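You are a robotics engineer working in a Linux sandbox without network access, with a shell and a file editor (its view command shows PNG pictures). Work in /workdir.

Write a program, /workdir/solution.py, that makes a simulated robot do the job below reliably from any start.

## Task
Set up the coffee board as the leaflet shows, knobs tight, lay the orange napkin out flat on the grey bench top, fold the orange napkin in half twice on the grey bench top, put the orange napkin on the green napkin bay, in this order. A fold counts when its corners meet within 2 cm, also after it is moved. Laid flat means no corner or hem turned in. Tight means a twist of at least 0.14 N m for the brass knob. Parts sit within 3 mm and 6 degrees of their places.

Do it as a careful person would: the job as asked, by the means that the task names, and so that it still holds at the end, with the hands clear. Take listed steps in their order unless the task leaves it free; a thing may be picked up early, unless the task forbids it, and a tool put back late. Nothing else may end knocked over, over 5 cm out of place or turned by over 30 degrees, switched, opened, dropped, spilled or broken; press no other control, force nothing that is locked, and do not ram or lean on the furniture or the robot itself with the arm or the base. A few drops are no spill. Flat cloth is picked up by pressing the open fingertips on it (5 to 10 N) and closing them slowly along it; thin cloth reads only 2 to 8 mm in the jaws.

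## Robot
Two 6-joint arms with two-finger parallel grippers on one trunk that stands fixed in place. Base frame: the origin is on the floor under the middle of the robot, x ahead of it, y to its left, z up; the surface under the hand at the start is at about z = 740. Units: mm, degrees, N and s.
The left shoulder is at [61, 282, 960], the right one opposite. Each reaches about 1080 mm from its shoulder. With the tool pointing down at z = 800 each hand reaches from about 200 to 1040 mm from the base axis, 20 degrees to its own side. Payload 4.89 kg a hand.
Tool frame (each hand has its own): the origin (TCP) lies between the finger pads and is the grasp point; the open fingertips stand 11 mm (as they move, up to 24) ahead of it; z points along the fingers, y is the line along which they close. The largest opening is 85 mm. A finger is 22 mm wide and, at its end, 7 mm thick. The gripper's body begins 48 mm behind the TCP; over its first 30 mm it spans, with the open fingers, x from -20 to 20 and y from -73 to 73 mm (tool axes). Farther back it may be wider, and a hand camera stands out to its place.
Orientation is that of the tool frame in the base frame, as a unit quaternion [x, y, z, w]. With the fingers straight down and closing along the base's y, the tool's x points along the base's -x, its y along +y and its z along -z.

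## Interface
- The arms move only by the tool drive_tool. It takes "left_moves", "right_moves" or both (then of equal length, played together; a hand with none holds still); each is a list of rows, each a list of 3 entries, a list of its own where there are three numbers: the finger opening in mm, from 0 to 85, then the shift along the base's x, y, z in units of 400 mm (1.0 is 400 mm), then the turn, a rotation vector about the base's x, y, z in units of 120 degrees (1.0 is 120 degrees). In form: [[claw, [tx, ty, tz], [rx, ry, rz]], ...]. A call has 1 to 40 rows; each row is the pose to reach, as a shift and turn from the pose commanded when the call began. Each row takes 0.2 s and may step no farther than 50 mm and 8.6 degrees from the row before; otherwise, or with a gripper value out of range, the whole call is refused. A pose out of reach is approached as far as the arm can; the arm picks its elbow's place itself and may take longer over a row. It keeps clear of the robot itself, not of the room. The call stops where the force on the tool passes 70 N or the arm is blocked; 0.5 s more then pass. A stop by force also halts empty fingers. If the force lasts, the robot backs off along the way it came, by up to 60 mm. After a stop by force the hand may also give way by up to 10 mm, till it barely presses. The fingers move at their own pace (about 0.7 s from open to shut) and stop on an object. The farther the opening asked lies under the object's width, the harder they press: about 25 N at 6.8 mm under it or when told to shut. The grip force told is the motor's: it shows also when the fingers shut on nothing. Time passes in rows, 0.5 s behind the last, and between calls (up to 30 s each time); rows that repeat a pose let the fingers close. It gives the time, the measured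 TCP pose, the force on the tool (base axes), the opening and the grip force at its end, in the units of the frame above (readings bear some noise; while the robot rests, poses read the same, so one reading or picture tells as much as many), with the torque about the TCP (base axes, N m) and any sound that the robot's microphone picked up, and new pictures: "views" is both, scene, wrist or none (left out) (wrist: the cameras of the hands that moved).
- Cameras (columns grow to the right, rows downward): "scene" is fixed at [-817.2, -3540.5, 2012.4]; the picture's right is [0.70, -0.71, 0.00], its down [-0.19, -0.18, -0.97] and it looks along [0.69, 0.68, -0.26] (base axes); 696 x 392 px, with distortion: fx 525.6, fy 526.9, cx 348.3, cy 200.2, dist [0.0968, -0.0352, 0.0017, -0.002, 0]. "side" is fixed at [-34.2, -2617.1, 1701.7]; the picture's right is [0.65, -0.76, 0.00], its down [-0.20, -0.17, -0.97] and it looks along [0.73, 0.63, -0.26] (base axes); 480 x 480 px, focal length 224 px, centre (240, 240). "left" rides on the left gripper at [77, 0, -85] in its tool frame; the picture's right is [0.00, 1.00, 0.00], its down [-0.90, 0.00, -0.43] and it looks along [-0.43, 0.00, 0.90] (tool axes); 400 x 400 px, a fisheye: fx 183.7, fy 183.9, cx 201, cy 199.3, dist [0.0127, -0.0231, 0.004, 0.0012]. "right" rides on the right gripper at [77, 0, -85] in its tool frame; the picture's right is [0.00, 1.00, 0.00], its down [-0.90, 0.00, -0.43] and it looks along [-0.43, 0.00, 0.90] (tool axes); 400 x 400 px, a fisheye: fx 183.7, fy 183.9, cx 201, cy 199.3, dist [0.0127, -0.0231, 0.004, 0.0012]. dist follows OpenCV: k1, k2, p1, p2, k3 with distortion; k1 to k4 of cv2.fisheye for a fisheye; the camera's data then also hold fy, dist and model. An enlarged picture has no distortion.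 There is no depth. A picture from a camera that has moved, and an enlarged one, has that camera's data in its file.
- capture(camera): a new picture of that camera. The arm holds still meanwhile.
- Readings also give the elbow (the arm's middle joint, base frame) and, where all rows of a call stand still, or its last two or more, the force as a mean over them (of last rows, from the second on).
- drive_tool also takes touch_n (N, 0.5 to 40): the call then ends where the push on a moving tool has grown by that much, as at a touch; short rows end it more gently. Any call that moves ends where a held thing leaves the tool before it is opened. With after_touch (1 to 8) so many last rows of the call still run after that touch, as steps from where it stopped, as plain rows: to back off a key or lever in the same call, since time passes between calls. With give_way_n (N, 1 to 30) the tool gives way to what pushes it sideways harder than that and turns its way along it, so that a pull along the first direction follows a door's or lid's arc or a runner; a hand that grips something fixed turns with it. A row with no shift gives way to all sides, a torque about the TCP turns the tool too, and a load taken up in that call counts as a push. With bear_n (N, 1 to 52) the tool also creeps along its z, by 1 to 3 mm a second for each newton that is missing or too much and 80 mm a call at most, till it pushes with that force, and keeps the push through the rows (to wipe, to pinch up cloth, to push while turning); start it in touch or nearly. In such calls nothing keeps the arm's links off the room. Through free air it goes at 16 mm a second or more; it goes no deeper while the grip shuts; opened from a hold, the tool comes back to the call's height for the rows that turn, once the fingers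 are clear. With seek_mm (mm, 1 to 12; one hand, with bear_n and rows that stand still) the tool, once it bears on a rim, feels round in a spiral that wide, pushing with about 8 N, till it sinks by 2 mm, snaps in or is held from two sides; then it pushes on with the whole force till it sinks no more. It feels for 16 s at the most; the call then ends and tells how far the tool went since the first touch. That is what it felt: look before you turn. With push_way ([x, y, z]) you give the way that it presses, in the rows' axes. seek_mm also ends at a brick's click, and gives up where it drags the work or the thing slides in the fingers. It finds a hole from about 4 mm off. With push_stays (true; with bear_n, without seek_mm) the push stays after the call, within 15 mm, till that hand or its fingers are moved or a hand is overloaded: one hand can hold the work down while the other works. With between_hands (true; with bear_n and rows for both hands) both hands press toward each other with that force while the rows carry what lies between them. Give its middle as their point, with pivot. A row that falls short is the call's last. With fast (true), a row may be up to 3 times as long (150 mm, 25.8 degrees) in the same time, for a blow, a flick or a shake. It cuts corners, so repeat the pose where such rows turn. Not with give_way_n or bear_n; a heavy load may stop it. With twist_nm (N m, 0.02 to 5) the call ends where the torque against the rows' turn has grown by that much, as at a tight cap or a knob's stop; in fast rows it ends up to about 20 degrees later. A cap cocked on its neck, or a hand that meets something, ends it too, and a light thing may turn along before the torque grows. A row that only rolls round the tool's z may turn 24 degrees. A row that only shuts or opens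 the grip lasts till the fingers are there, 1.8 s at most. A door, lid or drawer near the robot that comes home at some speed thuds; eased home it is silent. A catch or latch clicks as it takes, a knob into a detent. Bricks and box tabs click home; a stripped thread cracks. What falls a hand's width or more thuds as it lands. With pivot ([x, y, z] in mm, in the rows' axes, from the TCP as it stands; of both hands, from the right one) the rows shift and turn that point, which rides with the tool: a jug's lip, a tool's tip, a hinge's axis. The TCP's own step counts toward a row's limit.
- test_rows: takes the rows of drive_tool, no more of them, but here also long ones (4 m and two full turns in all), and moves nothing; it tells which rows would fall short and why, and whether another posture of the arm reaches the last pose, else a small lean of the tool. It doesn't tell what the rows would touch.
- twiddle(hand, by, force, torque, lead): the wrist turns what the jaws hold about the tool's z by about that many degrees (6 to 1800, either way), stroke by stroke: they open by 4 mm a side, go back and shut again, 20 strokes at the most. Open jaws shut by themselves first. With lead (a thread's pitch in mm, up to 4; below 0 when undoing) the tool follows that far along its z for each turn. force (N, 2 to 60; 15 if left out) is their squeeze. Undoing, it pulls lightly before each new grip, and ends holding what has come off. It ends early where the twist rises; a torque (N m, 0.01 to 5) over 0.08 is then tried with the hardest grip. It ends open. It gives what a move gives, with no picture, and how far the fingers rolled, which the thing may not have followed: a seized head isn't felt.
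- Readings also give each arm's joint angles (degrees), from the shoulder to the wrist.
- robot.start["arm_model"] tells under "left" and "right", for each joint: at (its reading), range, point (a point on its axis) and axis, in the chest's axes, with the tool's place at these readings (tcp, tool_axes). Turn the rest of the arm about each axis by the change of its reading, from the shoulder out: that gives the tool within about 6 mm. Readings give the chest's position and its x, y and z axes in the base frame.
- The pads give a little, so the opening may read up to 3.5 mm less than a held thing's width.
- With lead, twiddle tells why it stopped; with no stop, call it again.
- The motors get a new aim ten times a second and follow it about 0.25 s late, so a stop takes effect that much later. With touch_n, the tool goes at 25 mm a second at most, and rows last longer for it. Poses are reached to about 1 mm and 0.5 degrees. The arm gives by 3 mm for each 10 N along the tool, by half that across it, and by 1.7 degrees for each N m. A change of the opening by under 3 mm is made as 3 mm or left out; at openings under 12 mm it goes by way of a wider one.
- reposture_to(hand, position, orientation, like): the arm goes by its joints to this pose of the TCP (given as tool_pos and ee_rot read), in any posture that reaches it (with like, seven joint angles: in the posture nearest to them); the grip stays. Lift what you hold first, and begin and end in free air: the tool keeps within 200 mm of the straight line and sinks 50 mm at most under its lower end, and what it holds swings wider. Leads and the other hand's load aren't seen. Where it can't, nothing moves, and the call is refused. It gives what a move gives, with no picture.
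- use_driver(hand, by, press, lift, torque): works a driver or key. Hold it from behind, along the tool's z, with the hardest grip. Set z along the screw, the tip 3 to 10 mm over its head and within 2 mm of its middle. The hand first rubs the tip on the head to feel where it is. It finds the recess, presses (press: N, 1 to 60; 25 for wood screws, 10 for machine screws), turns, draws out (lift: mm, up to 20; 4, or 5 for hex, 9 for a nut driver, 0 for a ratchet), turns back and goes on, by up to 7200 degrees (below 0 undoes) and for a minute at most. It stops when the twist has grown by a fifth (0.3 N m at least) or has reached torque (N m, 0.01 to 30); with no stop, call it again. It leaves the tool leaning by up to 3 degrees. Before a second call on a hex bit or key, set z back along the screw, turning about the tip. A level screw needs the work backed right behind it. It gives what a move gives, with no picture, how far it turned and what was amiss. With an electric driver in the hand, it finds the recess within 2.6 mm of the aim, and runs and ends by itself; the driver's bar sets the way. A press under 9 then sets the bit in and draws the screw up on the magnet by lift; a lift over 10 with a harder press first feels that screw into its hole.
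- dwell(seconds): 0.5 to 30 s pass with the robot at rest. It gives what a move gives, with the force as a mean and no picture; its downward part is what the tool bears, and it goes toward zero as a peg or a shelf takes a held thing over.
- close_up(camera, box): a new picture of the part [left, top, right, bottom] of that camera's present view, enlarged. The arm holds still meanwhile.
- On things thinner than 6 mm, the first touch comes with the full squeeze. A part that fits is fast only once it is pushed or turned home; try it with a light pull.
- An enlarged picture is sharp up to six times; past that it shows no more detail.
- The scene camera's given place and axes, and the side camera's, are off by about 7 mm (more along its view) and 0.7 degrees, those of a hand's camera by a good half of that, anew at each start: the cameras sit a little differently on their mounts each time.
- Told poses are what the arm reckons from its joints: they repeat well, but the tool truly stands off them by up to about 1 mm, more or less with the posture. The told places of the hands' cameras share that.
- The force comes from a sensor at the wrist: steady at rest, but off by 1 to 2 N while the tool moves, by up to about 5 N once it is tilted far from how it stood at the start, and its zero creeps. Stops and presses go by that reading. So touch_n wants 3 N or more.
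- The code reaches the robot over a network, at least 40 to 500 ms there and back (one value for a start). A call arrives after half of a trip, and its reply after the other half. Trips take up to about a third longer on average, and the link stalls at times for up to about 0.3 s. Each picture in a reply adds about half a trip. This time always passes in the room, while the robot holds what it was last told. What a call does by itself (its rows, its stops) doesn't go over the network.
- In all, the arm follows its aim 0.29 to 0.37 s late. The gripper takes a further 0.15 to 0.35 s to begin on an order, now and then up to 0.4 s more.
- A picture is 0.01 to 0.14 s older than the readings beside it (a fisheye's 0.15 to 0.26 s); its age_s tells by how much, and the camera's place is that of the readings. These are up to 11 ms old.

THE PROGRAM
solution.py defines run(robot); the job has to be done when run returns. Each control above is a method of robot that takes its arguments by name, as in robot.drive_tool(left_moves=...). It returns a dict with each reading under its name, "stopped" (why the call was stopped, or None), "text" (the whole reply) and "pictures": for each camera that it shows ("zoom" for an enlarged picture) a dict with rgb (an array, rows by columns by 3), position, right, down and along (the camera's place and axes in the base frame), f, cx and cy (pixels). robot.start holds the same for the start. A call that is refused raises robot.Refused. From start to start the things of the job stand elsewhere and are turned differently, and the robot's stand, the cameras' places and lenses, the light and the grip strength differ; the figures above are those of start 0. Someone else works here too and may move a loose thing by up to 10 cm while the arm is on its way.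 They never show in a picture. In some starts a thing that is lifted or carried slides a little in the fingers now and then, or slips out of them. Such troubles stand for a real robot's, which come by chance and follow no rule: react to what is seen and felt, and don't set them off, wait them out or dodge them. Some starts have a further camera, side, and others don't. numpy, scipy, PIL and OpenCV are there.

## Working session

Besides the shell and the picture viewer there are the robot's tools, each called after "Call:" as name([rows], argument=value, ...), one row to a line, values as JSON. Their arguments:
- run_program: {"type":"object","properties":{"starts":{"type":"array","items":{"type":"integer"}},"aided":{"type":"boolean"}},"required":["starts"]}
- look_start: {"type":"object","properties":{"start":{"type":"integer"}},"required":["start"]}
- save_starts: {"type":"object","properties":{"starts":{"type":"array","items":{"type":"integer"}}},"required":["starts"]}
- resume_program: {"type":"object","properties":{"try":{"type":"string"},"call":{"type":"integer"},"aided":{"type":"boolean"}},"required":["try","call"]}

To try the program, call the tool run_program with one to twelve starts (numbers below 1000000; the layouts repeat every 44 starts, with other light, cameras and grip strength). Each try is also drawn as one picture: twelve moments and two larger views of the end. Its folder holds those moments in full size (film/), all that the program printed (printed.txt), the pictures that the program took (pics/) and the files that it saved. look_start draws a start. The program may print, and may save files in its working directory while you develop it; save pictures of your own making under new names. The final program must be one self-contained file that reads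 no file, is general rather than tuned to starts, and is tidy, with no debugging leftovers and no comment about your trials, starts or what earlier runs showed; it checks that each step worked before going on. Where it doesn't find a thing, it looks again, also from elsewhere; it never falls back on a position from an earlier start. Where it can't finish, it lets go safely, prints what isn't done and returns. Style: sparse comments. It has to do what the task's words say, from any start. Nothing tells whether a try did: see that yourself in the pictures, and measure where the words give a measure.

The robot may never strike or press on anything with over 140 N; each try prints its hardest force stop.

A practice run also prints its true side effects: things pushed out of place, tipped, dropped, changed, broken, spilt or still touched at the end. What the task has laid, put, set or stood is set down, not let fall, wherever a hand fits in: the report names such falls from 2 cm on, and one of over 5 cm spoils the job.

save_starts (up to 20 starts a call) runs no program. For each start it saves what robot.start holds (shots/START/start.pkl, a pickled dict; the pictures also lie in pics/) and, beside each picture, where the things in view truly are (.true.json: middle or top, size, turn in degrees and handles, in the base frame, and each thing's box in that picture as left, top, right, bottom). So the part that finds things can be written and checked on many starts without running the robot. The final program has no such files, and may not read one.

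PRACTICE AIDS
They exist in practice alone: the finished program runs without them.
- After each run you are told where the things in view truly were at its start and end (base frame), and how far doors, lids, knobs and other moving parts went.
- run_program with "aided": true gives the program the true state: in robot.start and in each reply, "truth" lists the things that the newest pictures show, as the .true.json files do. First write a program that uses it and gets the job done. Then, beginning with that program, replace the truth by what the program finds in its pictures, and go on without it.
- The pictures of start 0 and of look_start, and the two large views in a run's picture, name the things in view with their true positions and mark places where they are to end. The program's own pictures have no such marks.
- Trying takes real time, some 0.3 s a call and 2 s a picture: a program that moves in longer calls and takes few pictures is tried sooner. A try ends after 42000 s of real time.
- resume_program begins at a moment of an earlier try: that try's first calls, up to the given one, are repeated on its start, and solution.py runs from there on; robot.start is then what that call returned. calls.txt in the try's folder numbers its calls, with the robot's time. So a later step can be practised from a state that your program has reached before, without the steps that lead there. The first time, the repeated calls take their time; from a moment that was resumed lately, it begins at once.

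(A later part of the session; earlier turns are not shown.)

```bash
cd /workdir; mkdir -p dev; cat > dev/ov.py <<'E'
import pickle, json, numpy as np, cv2, glob
def truth(n):
    out=[];seen=set()
    for c in ['left','right','scene','side']:
        try: t=json.load(open(f'/workdir/shots/{n}/pics/000_{c}.true.json'))['things']
        except Exception: continue
        for x in t:
            k=(x['name'],tuple(x.get('centre',x.get('top'))))
            if k not in seen: seen.add(k); out.append(x)
    return out
if __name__=='__main__':
  for n in range(46):
    s=pickle.load(open(f'shots/{n}/start.pkl','rb'))
    T=truth(n)
    print('==',n,s['left_tool_pos'],s['right_tool_pos'],s['left_ee_rot'],s['right_ee_rot'])
    if n<8 or n>43:
      for x in T: print('   ',{k:v for k,v in x.items() if k!='box'})
E
python3 dev/ov.py | cut -c1-330
```

```text
== 0 [652.1, 288.1, 1054.4] [643.4, -228.5, 992.1] [0.002, 1.0, 0.0, -0.001] [0.0, 1.0, 0.0, -0.001]
    {'name': 'coffee board', 'centre': [759.0, 265.0, 753.0], 'size': [390.0, 200.0, 27.0], 'yaw': -93.0, 'tilt': 0, 'foot_top_z': [740.0, 767.0]}
    {'name': 'stand bridge', 'centre': [826.0, -71.0, 745.0], 'size': [140.0, 68.0, 10.0], 'yaw': -98.0, 'tilt': 0, 'foot_top_z': [740.0, 750.0]}
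    {'name': 'coffee dripper', 'centre': [536.0, 181.0, 771.0], 'size': [73.0, 73.0, 62.0], 'yaw': 98.0, 'tilt': 0, 'foot_top_z': [740.0, 802.0]}
    {'name': 'stand post', 'centre': [753.0, -211.0, 811.0], 'size': [14.0, 14.0, 130.0], 'yaw': -98.0, 'tilt': 0, 'foot_top_z': [746.0, 876.0]}
    {'name': 'stand post', 'centre': [744.0, -266.0, 811.0], 'size': [14.0, 14.0, 130.0], 'yaw': -98.0, 'tilt': 0, 'foot_top_z': [746.0, 876.0]}
    {'name': 'mesh filter', 'centre': [588.0, 301.0, 762.0], 'size': [76.0, 76.0, 45.0], 'yaw': -90.0, 'tilt': 0, 'foot_top_z': [740.0, 785.0]}
    {'name': 'enamel mug', 'centre': [656.0, 616.0, 770.0], 'size': [58.0, 79.0, 60.0], 'yaw': 142.0, 'tilt': 0, 'foot_top_z': [740.0, 800.0]}
    {'name': 'sugar pot', 'centre': [586.0, 404.0, 760.0], 'size': [46.0, 46.0, 40.0], 'yaw': -62.0, 'tilt': 0, 'foot_top_z': [740.0, 780.0]}
    {'name': 'milk pot', 'centre': [557.0, 95.0, 767.0], 'size': [42.0, 42.0, 55.0], 'yaw': 105.0, 'tilt': 0, 'foot_top_z': [740.0, 795.0]}
    {'name': 'small water glass', 'centre': [548.0, 21.0, 771.0], 'size': [42.0, 42.0, 62.0], 'yaw': 79.0, 'tilt': 0, 'foot_top_z': [740.0, 802.0]}
    {'name': 'sugar pot lid', 'centre': [559.0, 484.0, 752.0], 'size': [48.0, 48.0, 24.0], 'yaw': -28.0, 'tilt': 0, 'foot_top_z': [740.0, 764.0]}
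    {'name': 'brass knob', 'centre': [649.0, -250.0, 748.0], 'size': [22.0, 22.0, 17.0], 'yaw': -103.0, 'tilt': 0, 'foot_top_z': [740.0, 757.0]}
    {'name': 'brass knob', 'centre': [765.0, -371.0, 748.0], 'size': [22.0, 22.0, 17.0], 'yaw': -37.0, 'tilt': 0, 'foot_top_z': [740.0, 757.0]}
    {'name': 'orange napkin', 'centre': [670.0, -99.0, 757.0], 'corners': [[547.0, -65.0, 741.0], [615.0, -229.0, 751.0], [760.0, -74.0, 752.0], [773.0, -19.0, 746.0]], 'top_z': 793.0, 'own_corners': [[773.0, -19.0, 746.0], [762.0, -67.0, 742.0], [583.0, -179.0, 741.0], [547.0, -65.0, 741.0]], 'lies_open': 0.35}
    {'name': 'grey bench top', 'top': [830.0, 50.0, 740.0], 'size': [1290.0, 710.0], 'yaw': -90.0}
    {'name': 'green napkin bay', 'top': [764.0, 363.0, 748.0], 'size': [178.0, 180.0], 'yaw': -93.0}
== 1 [583.0, 343.3, 1012.2] [601.2, -125.3, 984.8] [0.0, 1.0, 0.0, 0.0] [0.0, 1.0, 0.0, 0.0]
    {'name': 'coffee board', 'centre': [694.0, 332.0, 753.0], 'size': [390.0, 200.0, 27.0], 'yaw': -86.0, 'tilt': 0, 'foot_top_z': [740.0, 767.0]}
    {'name': 'stand bridge', 'centre': [686.0, -286.0, 745.0], 'size': [140.0, 68.0, 10.0], 'yaw': 19.0, 'tilt': 0, 'foot_top_z': [740.0, 750.0]}
    {'name': 'coffee dripper', 'centre': [508.0, 247.0, 771.0], 'size': [73.0, 73.0, 62.0], 'yaw': -100.0, 'tilt': 0, 'foot_top_z': [740.0, 802.0]}
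    {'name': 'stand post', 'centre': [770.0, -87.0, 811.0], 'size': [14.0, 14.0, 130.0], 'yaw': -104.0, 'tilt': 0, 'foot_top_z': [746.0, 876.0]}
    {'name': 'stand post', 'centre': [757.0, -141.0, 811.0], 'size': [14.0, 14.0, 130.0], 'yaw': -104.0, 'tilt': 0, 'foot_top_z': [746.0, 876.0]}
    {'name': 'mesh filter', 'centre': [500.0, 352.0, 762.0], 'size': [76.0, 76.0, 45.0], 'yaw': -102.0, 'tilt': 0, 'foot_top_z': [740.0, 785.0]}
    {'name': 'enamel mug', 'centre': [515.0, 486.0, 770.0], 'size': [58.0, 79.0, 60.0], 'yaw': -109.0, 'tilt': 0, 'foot_top_z': [740.0, 800.0]}
    {'name': 'sugar pot', 'centre': [495.0, 624.0, 760.0], 'size': [46.0, 46.0, 40.0], 'yaw': 174.0, 'tilt': 0, 'foot_top_z': [740.0, 780.0]}
    {'name': 'milk pot', 'centre': [525.0, 135.0, 767.0], 'size': [42.0, 42.0, 55.0], 'yaw': 3.0, 'tilt': 0, 'foot_top_z': [740.0, 795.0]}
    {'name': 'small water glass', 'centre': [756.0, 55.0, 771.0], 'size': [42.0, 42.0, 62.0], 'yaw': 32.0, 'tilt': 0, 'foot_top_z': [740.0, 802.0]}
    {'name': 'sugar pot lid', 'centre': [685.0, 621.0, 752.0], 'size': [48.0, 48.0, 24.0], 'yaw': 83.0, 'tilt': 0, 'foot_top_z': [740.0, 764.0]}
    {'name': 'brass knob', 'centre': [822.0, -199.0, 748.0], 'size': [22.0, 22.0, 17.0], 'yaw': 177.0, 'tilt': 0, 'foot_top_z': [740.0, 757.0]}
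    {'name': 'brass knob', 'centre': [948.0, 24.0, 748.0], 'size': [22.0, 22.0, 17.0], 'yaw': -148.0, 'tilt': 0, 'foot_top_z': [740.0, 757.0]}
    {'name': 'orange napkin', 'centre': [600.0, -52.0, 753.0], 'corners': [[493.0, -102.0, 761.0], [578.0, -170.0, 744.0], [693.0, -15.0, 741.0], [681.0, 57.0, 741.0]], 'top_z': 788.0, 'own_corners': [[681.0, 57.0, 741.0], [687.0, -26.0, 741.0], [493.0, -102.0, 761.0], [592.0, -58.0, 750.0]], 'lies_open': 0.31}
    {'name': 'grey bench top', 'top': [780.0, 150.0, 740.0], 'size': [1290.0, 710.0], 'yaw': -90.0}
    {'name': 'green napkin bay', 'top': [687.0, 430.0, 748.0], 'size': [178.0, 180.0], 'yaw': -86.0}
== 2 [496.2, 260.2, 1072.6] [529.8, -182.1, 1046.6] [0.0, 1.0, 0.0, -0.001] [0.0, 1.0, 0.0, 0.0]
    {'name': 'coffee board', 'centre': [751.0, 244.0, 753.0], 'size': [390.0, 200.0, 27.0], 'yaw': -91.0, 'tilt': 0, 'foot_top_z': [740.0, 767.0]}
    {'name': 'stand bridge', 'centre': [781.0, -54.0, 745.0], 'size': [140.0, 68.0, 10.0], 'yaw': -85.0, 'tilt': 0, 'foot_top_z': [740.0, 750.0]}
    {'name': 'coffee dripper', 'centre': [538.0, 166.0, 771.0], 'size': [73.0, 73.0, 62.0], 'yaw': -2.0, 'tilt': 0, 'foot_top_z': [740.0, 802.0]}
    {'name': 'stand post', 'centre': [896.0, -115.0, 811.0], 'size': [14.0, 14.0, 130.0], 'yaw': -72.0, 'tilt': 0, 'foot_top_z': [746.0, 876.0]}
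    {'name': 'stand post', 'centre': [913.0, -168.0, 811.0], 'size': [14.0, 14.0, 130.0], 'yaw': -72.0, 'tilt': 0, 'foot_top_z': [746.0, 876.0]}
    {'name': 'mesh filter', 'centre': [556.0, 301.0, 762.0], 'size': [76.0, 76.0, 45.0], 'yaw': -71.0, 'tilt': 0, 'foot_top_z': [740.0, 785.0]}
    {'name': 'enamel mug', 'centre': [505.0, 440.0, 770.0], 'size': [58.0, 79.0, 60.0], 'yaw': -179.0, 'tilt': 0, 'foot_top_z': [740.0, 800.0]}
    {'name': 'sugar pot', 'centre': [627.0, 604.0, 760.0], 'size': [46.0, 46.0, 40.0], 'yaw': -12.0, 'tilt': 0, 'foot_top_z': [740.0, 780.0]}
    {'name': 'milk pot', 'centre': [550.0, 41.0, 767.0], 'size': [42.0, 42.0, 55.0], 'yaw': -128.0, 'tilt': 0, 'foot_top_z': [740.0, 795.0]}
    {'name': 'small water glass', 'centre': [682.0, 2.0, 771.0], 'size': [42.0, 42.0, 62.0], 'yaw': -163.0, 'tilt': 0, 'foot_top_z': [740.0, 802.0]}
    {'name': 'sugar pot lid', 'centre': [684.0, 507.0, 752.0], 'size': [48.0, 48.0, 24.0], 'yaw': -91.0, 'tilt': 0, 'foot_top_z': [740.0, 764.0]}
    {'name': 'brass knob', 'centre': [770.0, -278.0, 748.0], 'size': [22.0, 22.0, 17.0], 'yaw': 0.0, 'tilt': 0, 'foot_top_z': [740.0, 757.0]}
    {'name': 'brass knob', 'centre': [903.0, -239.0, 748.0], 'size': [22.0, 22.0, 17.0], 'yaw': 147.0, 'tilt': 0, 'foot_top_z': [740.0, 757.0]}
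    {'name': 'orange napkin', 'centre': [630.0, -192.0, 752.0], 'corners': [[534.0, -166.0, 745.0], [555.0, -312.0, 742.0], [718.0, -156.0, 741.0], [714.0, -84.0, 741.0]], 'top_z': 788.0, 'own_corners': [[714.0, -84.0, 741.0], [718.0, -156.0, 741.0], [535.0, -264.0, 741.0], [540.0, -187.0, 777.0]], 'lies_open': 0.35}
    {'name': 'grey bench top', 'top': [830.0, 50.0, 740.0], 'size': [1290.0, 710.0], 'yaw': -90.0}
    {'name': 'green napkin bay', 'top': [752.0, 342.0, 748.0], 'size': [178.0, 180.0], 'yaw': -91.0}
== 3 [599.4, 316.1, 1021.4] [523.3, -199.7, 1084.5] [0.0, 1.0, 0.0, 0.0] [0.0, 1.0, 0.001, 0.0]
    {'name': 'coffee board', 'centre': [706.0, 348.0, 753.0], 'size': [390.0, 200.0, 27.0], 'yaw': -92.0, 'tilt': 0, 'foot_top_z': [740.0, 767.0]}
    {'name': 'stand bridge', 'centre': [756.0, 41.0, 745.0], 'size': [140.0, 68.0, 10.0], 'yaw': -104.0, 'tilt': 0, 'foot_top_z': [740.0, 750.0]}
    {'name': 'coffee dripper', 'centre': [520.0, 282.0, 771.0], 'size': [73.0, 73.0, 62.0], 'yaw': 93.0, 'tilt': 0, 'foot_top_z': [740.0, 802.0]}
    {'name': 'stand post', 'centre': [680.0, -117.0, 811.0], 'size': [14.0, 14.0, 130.0], 'yaw': -75.0, 'tilt': 0, 'foot_top_z': [746.0, 876.0]}
    {'name': 'stand post', 'centre': [694.0, -171.0, 811.0], 'size': [14.0, 14.0, 130.0], 'yaw': -75.0, 'tilt': 0, 'foot_top_z': [746.0, 876.0]}
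    {'name': 'mesh filter', 'centre': [508.0, 379.0, 762.0], 'size': [76.0, 76.0, 45.0], 'yaw': -94.0, 'tilt': 0, 'foot_top_z': [740.0, 785.0]}
    {'name': 'enamel mug', 'centre': [493.0, 477.0, 770.0], 'size': [58.0, 79.0, 60.0], 'yaw': -103.0, 'tilt': 0, 'foot_top_z': [740.0, 800.0]}
    {'name': 'sugar pot', 'centre': [660.0, 608.0, 760.0], 'size': [46.0, 46.0, 40.0], 'yaw': -85.0, 'tilt': 0, 'foot_top_z': [740.0, 780.0]}
    {'name': 'milk pot', 'centre': [517.0, 180.0, 767.0], 'size': [42.0, 42.0, 55.0], 'yaw': -136.0, 'tilt': 0, 'foot_top_z': [740.0, 795.0]}
    {'name': 'small water glass', 'centre': [473.0, -4.0, 771.0], 'size': [42.0, 42.0, 62.0], 'yaw': -165.0, 'tilt': 0, 'foot_top_z': [740.0, 802.0]}
    {'name': 'sugar pot lid', 'centre': [559.0, 703.0, 752.0], 'size': [48.0, 48.0, 24.0], 'yaw': -52.0, 'tilt': 0, 'foot_top_z': [740.0, 764.0]}
    {'name': 'brass knob', 'centre': [771.0, -146.0, 748.0], 'size': [22.0, 22.0, 17.0], 'yaw': -51.0, 'tilt': 0, 'foot_top_z': [740.0, 757.0]}
    {'name': 'brass knob', 'centre': [866.0, -326.0, 748.0], 'size': [22.0, 22.0, 17.0], 'yaw': 168.0, 'tilt': 0, 'foot_top_z': [740.0, 757.0]}
    {'name': 'orange napkin', 'centre': [613.0, -6.0, 757.0], 'corners': [[516.0, -89.0, 741.0], [597.0, -123.0, 769.0], [687.0, 113.0, 742.0], [675.0, 111.0, 746.0]], 'top_z': 794.0, 'own_corners': [[687.0, 113.0, 742.0], [696.0, 36.0, 741.0], [516.0, -89.0, 741.0], [591.0, 20.0, 774.0]], 'lies_open': 0.3}
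    {'name': 'grey bench top', 'top': [780.0, 150.0, 740.0], 'size': [1290.0, 710.0], 'yaw': -90.0}
    {'name': 'green napkin bay', 'top': [709.0, 446.0, 748.0], 'size': [178.0, 180.0], 'yaw': -92.0}
== 4 [535.3, 166.4, 1059.7] [547.6, -279.8, 995.3] [0.0, 1.0, 0.0, 0.0] [0.0, 1.0, 0.0, 0.0]
    {'name': 'coffee board', 'centre': [783.0, 249.0, 753.0], 'size': [390.0, 200.0, 27.0], 'yaw': -91.0, 'tilt': 0, 'foot_top_z': [740.0, 767.0]}
    {'name': 'stand bridge', 'centre': [996.0, -164.0, 745.0], 'size': [140.0, 68.0, 10.0], 'yaw': -122.0, 'tilt': 0, 'foot_top_z': [740.0, 750.0]}
    {'name': 'coffee dripper', 'centre': [587.0, 173.0, 771.0], 'size': [73.0, 73.0, 62.0], 'yaw': -68.0, 'tilt': 0, 'foot_top_z': [740.0, 802.0]}
    {'name': 'stand post', 'centre': [851.0, -134.0, 811.0], 'size': [14.0, 14.0, 130.0], 'yaw': -101.0, 'tilt': 0, 'foot_top_z': [746.0, 876.0]}
    {'name': 'stand post', 'centre': [840.0, -189.0, 811.0], 'size': [14.0, 14.0, 130.0], 'yaw': -101.0, 'tilt': 0, 'foot_top_z': [746.0, 876.0]}
    {'name': 'mesh filter', 'centre': [602.0, 284.0, 762.0], 'size': [76.0, 76.0, 45.0], 'yaw': -82.0, 'tilt': 0, 'foot_top_z': [740.0, 785.0]}
    {'name': 'enamel mug', 'centre': [586.0, 404.0, 770.0], 'size': [58.0, 79.0, 60.0], 'yaw': -83.0, 'tilt': 0, 'foot_top_z': [740.0, 800.0]}
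    {'name': 'sugar pot', 'centre': [675.0, 514.0, 760.0], 'size': [46.0, 46.0, 40.0], 'yaw': -28.0, 'tilt': 0, 'foot_top_z': [740.0, 780.0]}
    {'name': 'milk pot', 'centre': [632.0, 5.0, 767.0], 'size': [42.0, 42.0, 55.0], 'yaw': 163.0, 'tilt': 0, 'foot_top_z': [740.0, 795.0]}
    {'name': 'small water glass', 'centre': [773.0, -2.0, 771.0], 'size': [42.0, 42.0, 62.0], 'yaw': -2.0, 'tilt': 0, 'foot_top_z': [740.0, 802.0]}
    {'name': 'sugar pot lid', 'centre': [594.0, 523.0, 752.0], 'size': [48.0, 48.0, 24.0], 'yaw': 93.0, 'tilt': 0, 'foot_top_z': [740.0, 764.0]}
    {'name': 'brass knob', 'centre': [895.0, -344.0, 748.0], 'size': [22.0, 22.0, 17.0], 'yaw': -97.0, 'tilt': 0, 'foot_top_z': [740.0, 757.0]}
    {'name': 'brass knob', 'centre': [787.0, -297.0, 748.0], 'size': [22.0, 22.0, 17.0], 'yaw': -77.0, 'tilt': 0, 'foot_top_z': [740.0, 757.0]}
    {'name': 'orange napkin', 'centre': [665.0, -188.0, 756.0], 'corners': [[573.0, -269.0, 752.0], [625.0, -318.0, 754.0], [741.0, -88.0, 741.0], [677.0, -97.0, 744.0]], 'top_z': 794.0, 'own_corners': [[741.0, -88.0, 741.0], [744.0, -143.0, 743.0], [599.0, -270.0, 741.0], [623.0, -195.0, 741.0]], 'lies_open': 0.32}
    {'name': 'grey bench top', 'top': [880.0, 50.0, 740.0], 'size': [1290.0, 710.0], 'yaw': -90.0}
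    {'name': 'green napkin bay', 'top': [784.0, 347.0, 748.0], 'size': [178.0, 180.0], 'yaw': -91.0}
== 5 [688.4, 347.8, 1000.3] [395.6, -601.3, 1031.1] [0.0, 1.0, 0.0, 0.0] [0.0, 1.0, 0.0, 0.0]
    {'name': 'coffee board', 'centre': [752.0, 283.0, 753.0], 'size': [390.0, 200.0, 27.0], 'yaw': -92.0, 'tilt': 0, 'foot_top_z': [740.0, 767.0]}
    {'name': 'stand bridge', 'centre': [804.0, -8.0, 745.0], 'size': [140.0, 68.0, 10.0], 'yaw': -81.0, 'tilt': 0, 'foot_top_z': [740.0, 750.0]}
    {'name': 'coffee dripper', 'centre': [578.0, 182.0, 771.0], 'size': [73.0, 73.0, 62.0], 'yaw': 33.0, 'tilt': 0, 'foot_top_z': [740.0, 802.0]}
    {'name': 'stand post', 'centre': [787.0, -184.0, 811.0], 'size': [14.0, 14.0, 130.0], 'yaw': -124.0, 'tilt': 0, 'foot_top_z': [746.0, 876.0]}
    {'name': 'stand post', 'centre': [756.0, -230.0, 811.0], 'size': [14.0, 14.0, 130.0], 'yaw': -124.0, 'tilt': 0, 'foot_top_z': [746.0, 876.0]}
    {'name': 'mesh filter', 'centre': [574.0, 314.0, 762.0], 'size': [76.0, 76.0, 45.0], 'yaw': -91.0, 'tilt': 0, 'foot_top_z': [740.0, 785.0]}
    {'name': 'enamel mug', 'centre': [663.0, 652.0, 770.0], 'size': [58.0, 79.0, 60.0], 'yaw': 26.0, 'tilt': 0, 'foot_top_z': [740.0, 800.0]}
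    {'name': 'sugar pot', 'centre': [598.0, 462.0, 760.0], 'size': [46.0, 46.0, 40.0], 'yaw': -53.0, 'tilt': 0, 'foot_top_z': [740.0, 780.0]}
    {'name': 'milk pot', 'centre': [542.0, 87.0, 767.0], 'size': [42.0, 42.0, 55.0], 'yaw': -68.0, 'tilt': 0, 'foot_top_z': [740.0, 795.0]}
    {'name': 'small water glass', 'centre': [515.0, -66.0, 771.0], 'size': [42.0, 42.0, 62.0], 'yaw': 98.0, 'tilt': 0, 'foot_top_z': [740.0, 802.0]}
    {'name': 'sugar pot lid', 'centre': [783.0, 535.0, 752.0], 'size': [48.0, 48.0, 24.0], 'yaw': -90.0, 'tilt': 0, 'foot_top_z': [740.0, 764.0]}
    {'name': 'brass knob', 'centre': [867.0, -286.0, 748.0], 'size': [22.0, 22.0, 17.0], 'yaw': -103.0, 'tilt': 0, 'foot_top_z': [740.0, 757.0]}
    {'name': 'brass knob', 'centre': [887.0, -158.0, 748.0], 'size': [22.0, 22.0, 17.0], 'yaw': 85.0, 'tilt': 0, 'foot_top_z': [740.0, 757.0]}
    {'name': 'orange napkin', 'centre': [662.0, -117.0, 757.0], 'corners': [[554.0, -74.0, 741.0], [594.0, -237.0, 751.0], [750.0, -97.0, 755.0], [757.0, -33.0, 741.0]], 'top_z': 798.0, 'own_corners': [[757.0, -33.0, 741.0], [750.0, -96.0, 743.0], [578.0, -177.0, 741.0], [554.0, -74.0, 741.0]], 'lies_open': 0.35}
    {'name': 'grey bench top', 'top': [830.0, 100.0, 740.0], 'size': [1290.0, 710.0], 'yaw': -90.0}
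    {'name': 'green napkin bay', 'top': [754.0, 381.0, 748.0], 'size': [178.0, 180.0], 'yaw': -92.0}
== 6 [578.9, 354.9, 1030.4] [592.9, -172.7, 1001.4] [0.0, 1.0, 0.0, 0.0] [-0.001, 1.0, 0.0, 0.0]
    {'name': 'coffee board', 'centre': [744.0, 375.0, 753.0], 'size': [390.0, 200.0, 27.0], 'yaw': -93.0, 'tilt': 0, 'foot_top_z': [740.0, 767.0]}
    {'name': 'stand bridge', 'centre': [812.0, 68.0, 745.0], 'size': [140.0, 68.0, 10.0], 'yaw': -104.0, 'tilt': 0, 'foot_top_z': [740.0, 750.0]}
    {'name': 'coffee dripper', 'centre': [537.0, 273.0, 771.0], 'size': [73.0, 73.0, 62.0], 'yaw': -93.0, 'tilt': 0, 'foot_top_z': [740.0, 802.0]}
    {'name': 'stand post', 'centre': [832.0, -73.0, 811.0], 'size': [14.0, 14.0, 130.0], 'yaw': -117.0, 'tilt': 0, 'foot_top_z': [746.0, 876.0]}
    {'name': 'stand post', 'centre': [806.0, -123.0, 811.0], 'size': [14.0, 14.0, 130.0], 'yaw': -117.0, 'tilt': 0, 'foot_top_z': [746.0, 876.0]}
    {'name': 'mesh filter', 'centre': [572.0, 386.0, 762.0], 'size': [76.0, 76.0, 45.0], 'yaw': -73.0, 'tilt': 0, 'foot_top_z': [740.0, 785.0]}
    {'name': 'enamel mug', 'centre': [539.0, 499.0, 770.0], 'size': [58.0, 79.0, 60.0], 'yaw': 86.0, 'tilt': 0, 'foot_top_z': [740.0, 800.0]}
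    {'name': 'sugar pot', 'centre': [665.0, 677.0, 760.0], 'size': [46.0, 46.0, 40.0], 'yaw': 108.0, 'tilt': 0, 'foot_top_z': [740.0, 780.0]}
    {'name': 'milk pot', 'centre': [569.0, 65.0, 767.0], 'size': [42.0, 42.0, 55.0], 'yaw': -31.0, 'tilt': 0, 'foot_top_z': [740.0, 795.0]}
    {'name': 'small water glass', 'centre': [556.0, 175.0, 771.0], 'size': [42.0, 42.0, 62.0], 'yaw': 164.0, 'tilt': 0, 'foot_top_z': [740.0, 802.0]}
    {'name': 'sugar pot lid', 'centre': [569.0, 613.0, 752.0], 'size': [48.0, 48.0, 24.0], 'yaw': -174.0, 'tilt': 0, 'foot_top_z': [740.0, 764.0]}
    {'name': 'brass knob', 'centre': [1004.0, -120.0, 748.0], 'size': [22.0, 22.0, 17.0], 'yaw': 151.0, 'tilt': 0, 'foot_top_z': [740.0, 757.0]}
    {'name': 'brass knob', 'centre': [891.0, -324.0, 748.0], 'size': [22.0, 22.0, 17.0], 'yaw': 66.0, 'tilt': 0, 'foot_top_z': [740.0, 757.0]}
    {'name': 'orange napkin', 'centre': [603.0, -75.0, 756.0], 'corners': [[490.0, -122.0, 741.0], [563.0, -184.0, 751.0], [703.0, 23.0, 750.0], [703.0, 23.0, 750.0]], 'top_z': 793.0, 'own_corners': [[703.0, 23.0, 750.0], [687.0, -51.0, 741.0], [490.0, -122.0, 741.0], [569.0, -93.0, 749.0]], 'lies_open': 0.27}
    {'name': 'grey bench top', 'top': [830.0, 150.0, 740.0], 'size': [1290.0, 710.0], 'yaw': -90.0}
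    {'name': 'green napkin bay', 'top': [748.0, 473.0, 748.0], 'size': [178.0, 180.0], 'yaw': -93.0}
== 7 [515.9, 360.9, 997.3] [690.2, -152.3, 980.9] [0.0, 1.0, 0.0, 0.0] [-0.001, 1.0, 0.0, 0.0]
    {'name': 'coffee board', 'centre': [715.0, 449.0, 753.0], 'size': [390.0, 200.0, 27.0], 'yaw': -91.0, 'tilt': 0, 'foot_top_z': [740.0, 767.0]}
    {'name': 'stand bridge', 'centre': [758.0, 123.0, 745.0], 'size': [140.0, 68.0, 10.0], 'yaw': 104.0, 'tilt': 0, 'foot_top_z': [740.0, 750.0]}
    {'name': 'coffee dripper', 'centre': [477.0, 368.0, 771.0], 'size': [73.0, 73.0, 62.0], 'yaw': 162.0, 'tilt': 0, 'foot_top_z': [740.0, 802.0]}
    {'name': 'stand post', 'centre': [814.0, -12.0, 811.0], 'size': [14.0, 14.0, 130.0], 'yaw': -88.0, 'tilt': 0, 'foot_top_z': [746.0, 876.0]}
    {'name': 'stand post', 'centre': [816.0, -68.0, 811.0], 'size': [14.0, 14.0, 130.0], 'yaw': -88.0, 'tilt': 0, 'foot_top_z': [746.0, 876.0]}
    {'name': 'mesh filter', 'centre': [525.0, 484.0, 762.0], 'size': [76.0, 76.0, 45.0], 'yaw': -9.0, 'tilt': 0, 'foot_top_z': [740.0, 785.0]}
    {'name': 'enamel mug', 'centre': [529.0, 600.0, 770.0], 'size': [58.0, 79.0, 60.0], 'yaw': -117.0, 'tilt': 0, 'foot_top_z': [740.0, 800.0]}
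    {'name': 'sugar pot', 'centre': [650.0, 734.0, 760.0], 'size': [46.0, 46.0, 40.0], 'yaw': -152.0, 'tilt': 0, 'foot_top_z': [740.0, 780.0]}
    {'name': 'milk pot', 'centre': [561.0, 196.0, 767.0], 'size': [42.0, 42.0, 55.0], 'yaw': 151.0, 'tilt': 0, 'foot_top_z': [740.0, 795.0]}
    {'name': 'small water glass', 'centre': [551.0, 269.0, 771.0], 'size': [42.0, 42.0, 62.0], 'yaw': 158.0, 'tilt': 0, 'foot_top_z': [740.0, 802.0]}
    {'name': 'sugar pot lid', 'centre': [500.0, 731.0, 752.0], 'size': [48.0, 48.0, 24.0], 'yaw': 154.0, 'tilt': 0, 'foot_top_z': [740.0, 764.0]}
    {'name': 'brass knob', 'centre': [820.0, -279.0, 748.0], 'size': [22.0, 22.0, 17.0], 'yaw': -71.0, 'tilt': 0, 'foot_top_z': [740.0, 757.0]}
    {'name': 'brass knob', 'centre': [757.0, -44.0, 748.0], 'size': [22.0, 22.0, 17.0], 'yaw': -76.0, 'tilt': 0, 'foot_top_z': [740.0, 757.0]}
    {'name': 'orange napkin', 'centre': [590.0, 62.0, 754.0], 'corners': [[477.0, 5.0, 750.0], [557.0, -52.0, 757.0], [681.0, 166.0, 743.0], [647.0, 165.0, 752.0]], 'top_z': 789.0, 'own_corners': [[681.0, 166.0, 743.0], [679.0, 96.0, 741.0], [477.0, 5.0, 750.0], [578.0, 81.0, 783.0]], 'lies_open': 0.31}
    {'name': 'grey bench top', 'top': [780.0, 250.0, 740.0], 'size': [1290.0, 710.0], 'yaw': -90.0}
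    {'name': 'green napkin bay', 'top': [717.0, 547.0, 748.0], 'size': [178.0, 180.0], 'yaw': -91.0}
== 8 [527.0, 191.9, 1044.3] [550.2, -310.4, 1035.4] [-0.001, 1.0, -0.001, 0.0] [0.0, 1.0, 0.0, 0.0]
== 9 [627.9, 444.1, 1017.6] [589.6, -204.3, 1077.4] [0.0, 1.0, -0.001, 0.0] [0.0, 1.0, 0.0, 0.0]
== 10 [658.4, 402.8, 980.5] [616.0, -129.7, 1035.7] [0.0, 1.0, 0.0, 0.0] [0.0, 1.0, 0.0, 0.0]
== 11 [628.3, 482.8, 995.2] [555.8, -74.2, 1031.5] [0.0, 1.0, 0.0, 0.0] [0.0, 1.0, 0.0, 0.0]
== 12 [604.4, 194.7, 1029.0] [626.5, -414.3, 1074.2] [0.0, 1.0, 0.0, 0.0] [0.0, 1.0, 0.001, 0.0]
== 13 [709.8, 291.6, 1013.4] [602.4, -322.2, 986.5] [-0.001, 1.0, 0.0, 0.0] [0.0, 1.0, 0.0, 0.0]
== 14 [644.0, 300.6, 1015.7] [626.4, -186.2, 983.9] [0.0, 1.0, 0.0, 0.0] [0.0, 1.0, 0.0, 0.0]
== 15 [568.9, 324.1, 1086.1] [545.9, -124.4, 1022.0] [0.0, 1.0, 0.0, 0.0] [0.001, 1.0, 0.001, 0.0]
== 16 [637.1, 316.8, 1045.7] [531.6, -177.6, 1005.2] [0.0, 1.0, 0.0, 0.001] [0.0, 1.0, 0.0, 0.0]
== 17 [586.5, 323.3, 988.9] [533.1, -173.7, 1030.0] [0.001, 1.0, 0.0, 0.0] [0.0, 1.0, 0.0, 0.0]
== 18 [531.0, 179.5, 986.0] [704.6, -274.7, 1025.4] [0.0, 1.0, 0.0, 0.0] [-0.001, 1.0, 0.0, 0.001]
== 19 [534.7, 168.3, 979.2] [646.9, -340.2, 1046.6] [0.0, 1.0, 0.0, 0.0] [0.0, 1.0, 0.0, 0.0]
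== 20 [670.9, 421.9, 1060.5] [573.4, -182.7, 1009.8] [-0.001, 1.0, 0.0, 0.0] [0.0, 1.0, 0.0, -0.001]
== 21 [516.1, 351.3, 1054.0] [594.5, -109.0, 1015.2] [0.0, 1.0, 0.0, 0.0] [0.0, 1.0, 0.0, 0.0]
== 22 [634.0, 410.4, 1050.4] [655.5, -143.0, 996.9] [0.0, 1.0, 0.0, 0.001] [0.0, 1.0, 0.0, 0.0]
== 23 [601.4, 434.8, 1065.2] [547.7, -120.0, 985.1] [0.0, 1.0, 0.0, 0.0] [0.0, 1.0, 0.0, 0.0]
== 24 [579.0, 323.8, 1063.3] [531.2, -178.9, 1003.9] [0.0, 1.0, 0.0, 0.0] [0.0, 1.0, 0.0, 0.0]
== 25 [690.0, 361.5, 977.0] [549.6, -111.0, 1064.3] [0.0, 1.0, 0.0, 0.0] [0.0, 1.0, 0.0, 0.0]
== 26 [674.3, 371.1, 1046.1] [637.0, -205.7, 979.0] [0.0, 1.0, -0.001, 0.001] [0.0, 1.0, -0.001, -0.001]
== 27 [558.4, 315.7, 1079.1] [542.5, -142.2, 1033.0] [0.0, 1.0, 0.0, 0.0] [0.0, 1.0, 0.0, 0.0]
== 28 [618.9, 304.5, 992.0] [523.8, -199.0, 1000.5] [0.0, 1.0, 0.001, 0.001] [0.0, 1.0, 0.0, 0.0]
== 29 [638.5, 410.5, 978.7] [646.5, -247.4, 994.9] [0.0, 1.0, 0.0, 0.0] [0.0, 1.0, 0.0, 0.0]
== 30 [628.8, 403.3, 1024.2] [546.7, -123.3, 1077.3] [0.001, 1.0, 0.0, 0.0] [0.0, 1.0, 0.0, 0.0]
== 31 [540.8, 434.7, 1021.2] [556.5, -68.7, 1075.2] [0.0, 1.0, 0.0, 0.0] [0.0, 1.0, 0.0, 0.001]
== 32 [588.4, 257.3, 1071.0] [658.1, -211.8, 989.3] [-0.001, 1.0, -0.001, 0.0] [0.0, 1.0, 0.0, 0.0]
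== 33 [602.7, 174.7, 1040.0] [667.4, -303.7, 1035.5] [-0.001, 1.0, 0.0, 0.0] [0.0, 1.0, 0.0, 0.001]
== 34 [667.4, 421.5, 1084.6] [530.6, -181.9, 1031.2] [0.0, 1.0, 0.0, 0.0] [0.0, 1.0, -0.001, 0.001]
== 35 [566.9, 326.6, 1007.7] [684.8, -199.7, 997.0] [0.001, 1.0, 0.001, 0.0] [-0.001, 1.0, 0.0, 0.0]
== 36 [625.6, 478.6, 1058.6] [537.3, -159.0, 1051.0] [0.0, 1.0, 0.0, 0.0] [0.0, 1.0, 0.0, 0.0]
== 37 [625.0, 433.0, 1052.9] [557.2, -61.0, 1019.7] [0.0, 1.0, 0.0, 0.0] [0.0, 1.0, 0.0, 0.0]
== 38 [592.0, 237.4, 1029.0] [518.3, -300.8, 990.8] [-0.001, 1.0, 0.0, 0.0] [-0.001, 1.0, 0.0, 0.0]
== 39 [626.2, 375.3, 1045.4] [536.0, -163.1, 992.4] [0.0, 1.0, 0.0, 0.0] [0.0, 1.0, 0.0, 0.0]
== 40 [547.2, 284.4, 1033.4] [552.2, -97.1, 985.9] [-0.001, 1.0, 0.0, 0.0] [0.0, 1.0, 0.0, 0.0]
== 41 [591.8, 442.6, 1048.0] [558.5, -54.4, 1022.2] [0.0, 1.0, 0.0, 0.0] [-0.001, 1.0, 0.0, 0.001]
== 42 [595.2, 326.1, 1035.7] [652.5, -173.7, 1021.7] [0.0, 1.0, 0.0, 0.0] [0.0, 1.0, 0.0, 0.0]
== 43 [586.5, 400.8, 1065.4] [665.9, -215.1, 995.3] [0.0, 1.0, 0.0, 0.001] [0.0, 1.0, 0.0, 0.0]
== 44 [527.6, 189.5, 1061.4] [522.7, -201.2, 1061.1] [0.0, 1.0, 0.0, 0.0] [0.0, 1.0, 0.001, -0.001]
    {'name': 'coffee board', 'centre': [759.0, 265.0, 753.0], 'size': [390.0, 200.0, 27.0], 'yaw': -93.0, 'tilt': 0, 'foot_top_z': [740.0, 767.0]}
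    {'name': 'stand bridge', 'centre': [826.0, -71.0, 745.0], 'size': [140.0, 68.0, 10.0], 'yaw': -98.0, 'tilt': 0, 'foot_top_z': [740.0, 750.0]}
    {'name': 'coffee dripper', 'centre': [536.0, 181.0, 771.0], 'size': [73.0, 73.0, 62.0], 'yaw': 98.0, 'tilt': 0, 'foot_top_z': [740.0, 802.0]}
    {'name': 'stand post', 'centre': [753.0, -211.0, 811.0], 'size': [14.0, 14.0, 130.0], 'yaw': -98.0, 'tilt': 0, 'foot_top_z': [746.0, 876.0]}
    {'name': 'stand post', 'centre': [744.0, -266.0, 811.0], 'size': [14.0, 14.0, 130.0], 'yaw': -98.0, 'tilt': 0, 'foot_top_z': [746.0, 876.0]}
    {'name': 'mesh filter', 'centre': [588.0, 301.0, 762.0], 'size': [76.0, 76.0, 45.0], 'yaw': -90.0, 'tilt': 0, 'foot_top_z': [740.0, 785.0]}
    {'name': 'enamel mug', 'centre': [656.0, 616.0, 770.0], 'size': [58.0, 79.0, 60.0], 'yaw': 142.0, 'tilt': 0, 'foot_top_z': [740.0, 800.0]}
    {'name': 'sugar pot', 'centre': [586.0, 404.0, 760.0], 'size': [46.0, 46.0, 40.0], 'yaw': -62.0, 'tilt': 0, 'foot_top_z': [740.0, 780.0]}
    {'name': 'milk pot', 'centre': [557.0, 95.0, 767.0], 'size': [42.0, 42.0, 55.0], 'yaw': 105.0, 'tilt': 0, 'foot_top_z': [740.0, 795.0]}
    {'name': 'small water glass', 'centre': [548.0, 21.0, 771.0], 'size': [42.0, 42.0, 62.0], 'yaw': 79.0, 'tilt': 0, 'foot_top_z': [740.0, 802.0]}
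    {'name': 'sugar pot lid', 'centre': [559.0, 484.0, 752.0], 'size': [48.0, 48.0, 24.0], 'yaw': -28.0, 'tilt': 0, 'foot_top_z': [740.0, 764.0]}
    {'name': 'brass knob', 'centre': [649.0, -250.0, 748.0], 'size': [22.0, 22.0, 17.0], 'yaw': -103.0, 'tilt': 0, 'foot_top_z': [740.0, 757.0]}
    {'name': 'brass knob', 'centre': [765.0, -371.0, 748.0], 'size': [22.0, 22.0, 17.0], 'yaw': -37.0, 'tilt': 0, 'foot_top_z': [740.0, 757.0]}
    {'name': 'orange napkin', 'centre': [670.0, -99.0, 757.0], 'corners': [[547.0, -65.0, 741.0], [615.0, -229.0, 751.0], [760.0, -74.0, 752.0], [773.0, -19.0, 746.0]], 'top_z': 793.0, 'own_corners': [[773.0, -19.0, 746.0], [762.0, -67.0, 742.0], [583.0, -179.0, 741.0], [547.0, -65.0, 741.0]], 'lies_open': 0.35}
    {'name': 'grey bench top', 'top': [830.0, 50.0, 740.0], 'size': [1290.0, 710.0], 'yaw': -90.0}
    {'name': 'green napkin bay', 'top': [764.0, 363.0, 748.0], 'size': [178.0, 180.0], 'yaw': -93.0}
== 45 [552.7, 315.4, 989.0] [531.9, -177.1, 1054.3] [0.0, 1.0, 0.001, 0.0] [0.0, 1.0, 0.0, 0.0]
    {'name': 'coffee board', 'centre': [694.0, 332.0, 753.0], 'size': [390.0, 200.0, 27.0], 'yaw': -86.0, 'tilt': 0, 'foot_top_z': [740.0, 767.0]}
    {'name': 'stand bridge', 'centre': [686.0, -287.0, 745.0], 'size': [140.0, 68.0, 10.0], 'yaw': 19.0, 'tilt': 0, 'foot_top_z': [740.0, 750.0]}
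    {'name': 'coffee dripper', 'centre': [508.0, 246.0, 771.0], 'size': [73.0, 73.0, 62.0], 'yaw': -100.0, 'tilt': 0, 'foot_top_z': [740.0, 802.0]}
    {'name': 'stand post', 'centre': [770.0, -87.0, 811.0], 'size': [14.0, 14.0, 130.0], 'yaw': -104.0, 'tilt': 0, 'foot_top_z': [746.0, 876.0]}
    {'name': 'stand post', 'centre': [757.0, -142.0, 811.0], 'size': [14.0, 14.0, 130.0], 'yaw': -104.0, 'tilt': 0, 'foot_top_z': [746.0, 876.0]}
    {'name': 'mesh filter', 'centre': [500.0, 352.0, 762.0], 'size': [76.0, 76.0, 45.0], 'yaw': -102.0, 'tilt': 0, 'foot_top_z': [740.0, 785.0]}
    {'name': 'enamel mug', 'centre': [515.0, 486.0, 770.0], 'size': [58.0, 79.0, 60.0], 'yaw': -109.0, 'tilt': 0, 'foot_top_z': [740.0, 800.0]}
    {'name': 'sugar pot', 'centre': [495.0, 624.0, 760.0], 'size': [46.0, 46.0, 40.0], 'yaw': 174.0, 'tilt': 0, 'foot_top_z': [740.0, 780.0]}
    {'name': 'milk pot', 'centre': [525.0, 134.0, 767.0], 'size': [42.0, 42.0, 55.0], 'yaw': 3.0, 'tilt': 0, 'foot_top_z': [740.0, 795.0]}
    {'name': 'small water glass', 'centre': [756.0, 55.0, 771.0], 'size': [42.0, 42.0, 62.0], 'yaw': 32.0, 'tilt': 0, 'foot_top_z': [740.0, 802.0]}
    {'name': 'sugar pot lid', 'centre': [685.0, 620.0, 752.0], 'size': [48.0, 48.0, 24.0], 'yaw': 83.0, 'tilt': 0, 'foot_top_z': [740.0, 764.0]}
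    {'name': 'brass knob', 'centre': [822.0, -199.0, 748.0], 'size': [22.0, 22.0, 17.0], 'yaw': 177.0, 'tilt': 0, 'foot_top_z': [740.0, 757.0]}
    {'name': 'brass knob', 'centre': [948.0, 24.0, 748.0], 'size': [22.0, 22.0, 17.0], 'yaw': -148.0, 'tilt': 0, 'foot_top_z': [740.0, 757.0]}
    {'name': 'orange napkin', 'centre': [600.0, -52.0, 753.0], 'corners': [[493.0, -103.0, 761.0], [578.0, -170.0, 744.0], [693.0, -15.0, 741.0], [681.0, 57.0, 741.0]], 'top_z': 788.0, 'own_corners': [[681.0, 57.0, 741.0], [687.0, -26.0, 741.0], [493.0, -103.0, 761.0], [592.0, -58.0, 750.0]], 'lies_open': 0.31}
    {'name': 'grey bench top', 'top': [780.0, 150.0, 740.0], 'size': [1290.0, 710.0], 'yaw': -90.0}
    {'name': 'green napkin bay', 'top': [687.0, 430.0, 748.0], 'size': [178.0, 180.0], 'yaw': -86.0}
```

```bash
cd /workdir; cat > dev/mont.py <<'E'
import pickle, numpy as np, cv2
for k in range(0,12,4):
    rows=[]
    for cam in ['right','left']:
        rows.append(np.hstack([pickle.load(open(f'shots/{n}/start.pkl','rb'))['pictures'][cam]['rgb'] for n in range(k,k+4)]))
    cv2.imwrite(f'dev/m{k}.png',np.vstack(rows)[:,:,::-1])
E
python3 dev/mont.py
```

```text
(no output)
```

View /workdir/dev/m0.png

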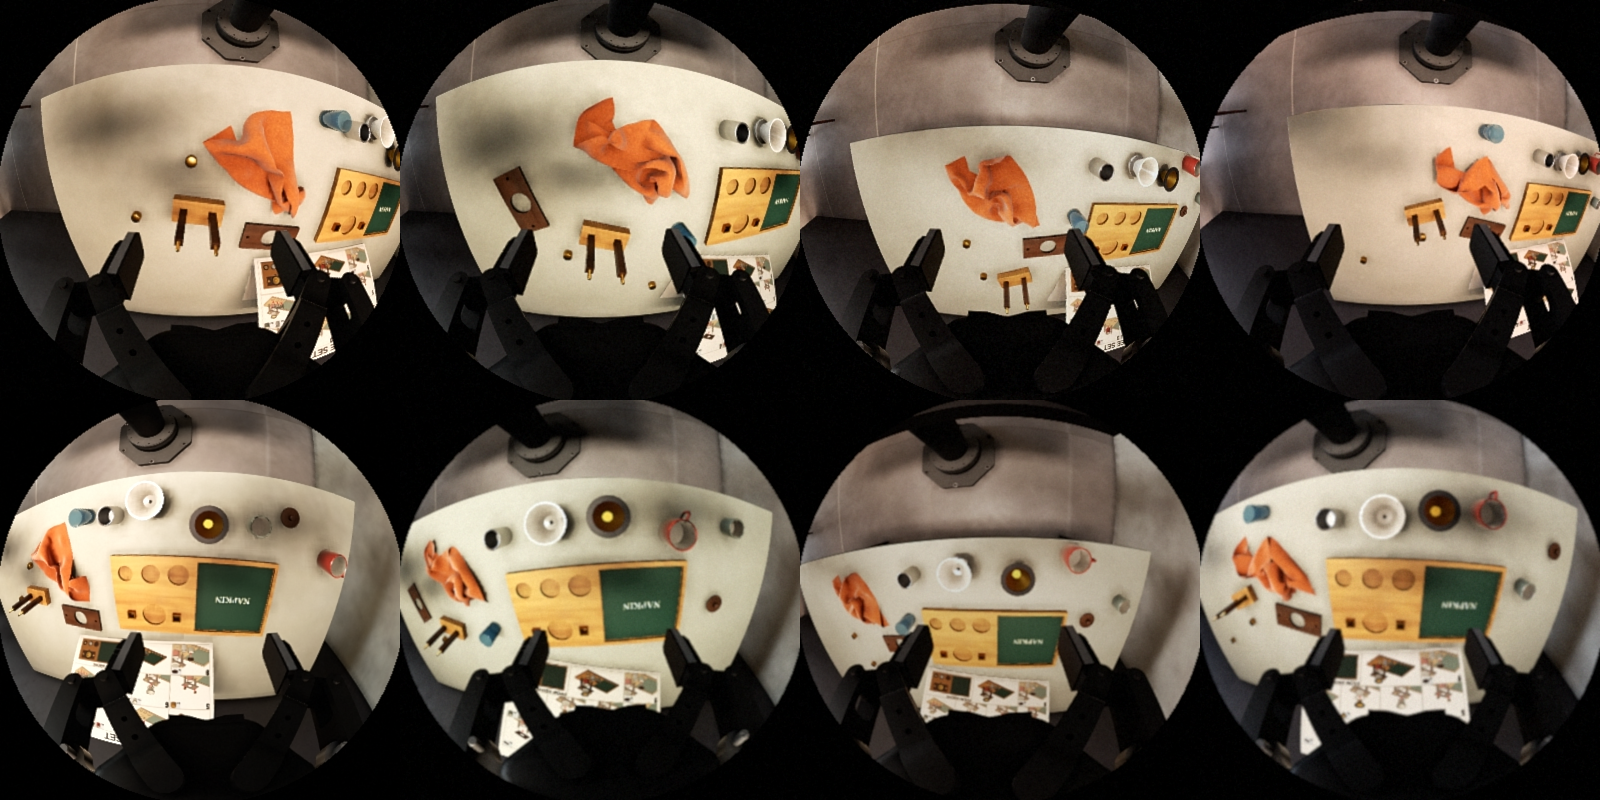

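```bash
cd /workdir; cat > dev/x0.py <<'E'
import numpy as np, cv2, pickle
from scipy.spatial.transform import Rotation as Rot
DOWN=Rot.from_quat([0,1,0,0])
def ori(yaw=0,pitch=0): return Rot.from_euler('z',yaw,degrees=True)*Rot.from_euler('y',-pitch,degrees=True)*DOWN
class B:
    def __init__(s,r): s.r=r; s.last=r.start; s.g={'left':85,'right':85}
    def pose(s,h): return np.array(s.last[h+'_tool_pos']),Rot.from_quat(s.last[h+'_ee_rot'])
    def go(s,h,p,R,g=None,step=45,**k):
        p0,R0=s.pose(h); d=np.array(p)-p0; w=(R*R0.inv()).as_rotvec(degrees=True)
        if g is not None: s.g[h]=g
        n=int(max(1,np.ceil(np.linalg.norm(d)/step),np.ceil(np.linalg.norm(w)/8)))
        rows=[[s.g[h],list(d*i/n/400),list(w*i/n/120)] for i in range(1,n+1)]
        s.last=s.r.drive_tool(**{h+'_moves':rows},**k); return s.last
def run(robot):
    b=B(robot)
    r=b.go('left',[800,200,980],ori(0,30),views='wrist')
    print(r['text']); print(r.keys())
    for box in ([60,60,340,340],[100,100,200,200],[200,100,300,200],[100,200,200,300],[200,200,300,300],[150,150,250,200],[180,180,200,200]):
        z=robot.close_up(camera='left',box=box)
        print(z['text']); print({k:(v if k!='rgb' else v.shape) for k,v in z['pictures']['zoom'].items()})
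E
cp dev/x0.py solution.py
```

```text
(no output)
```

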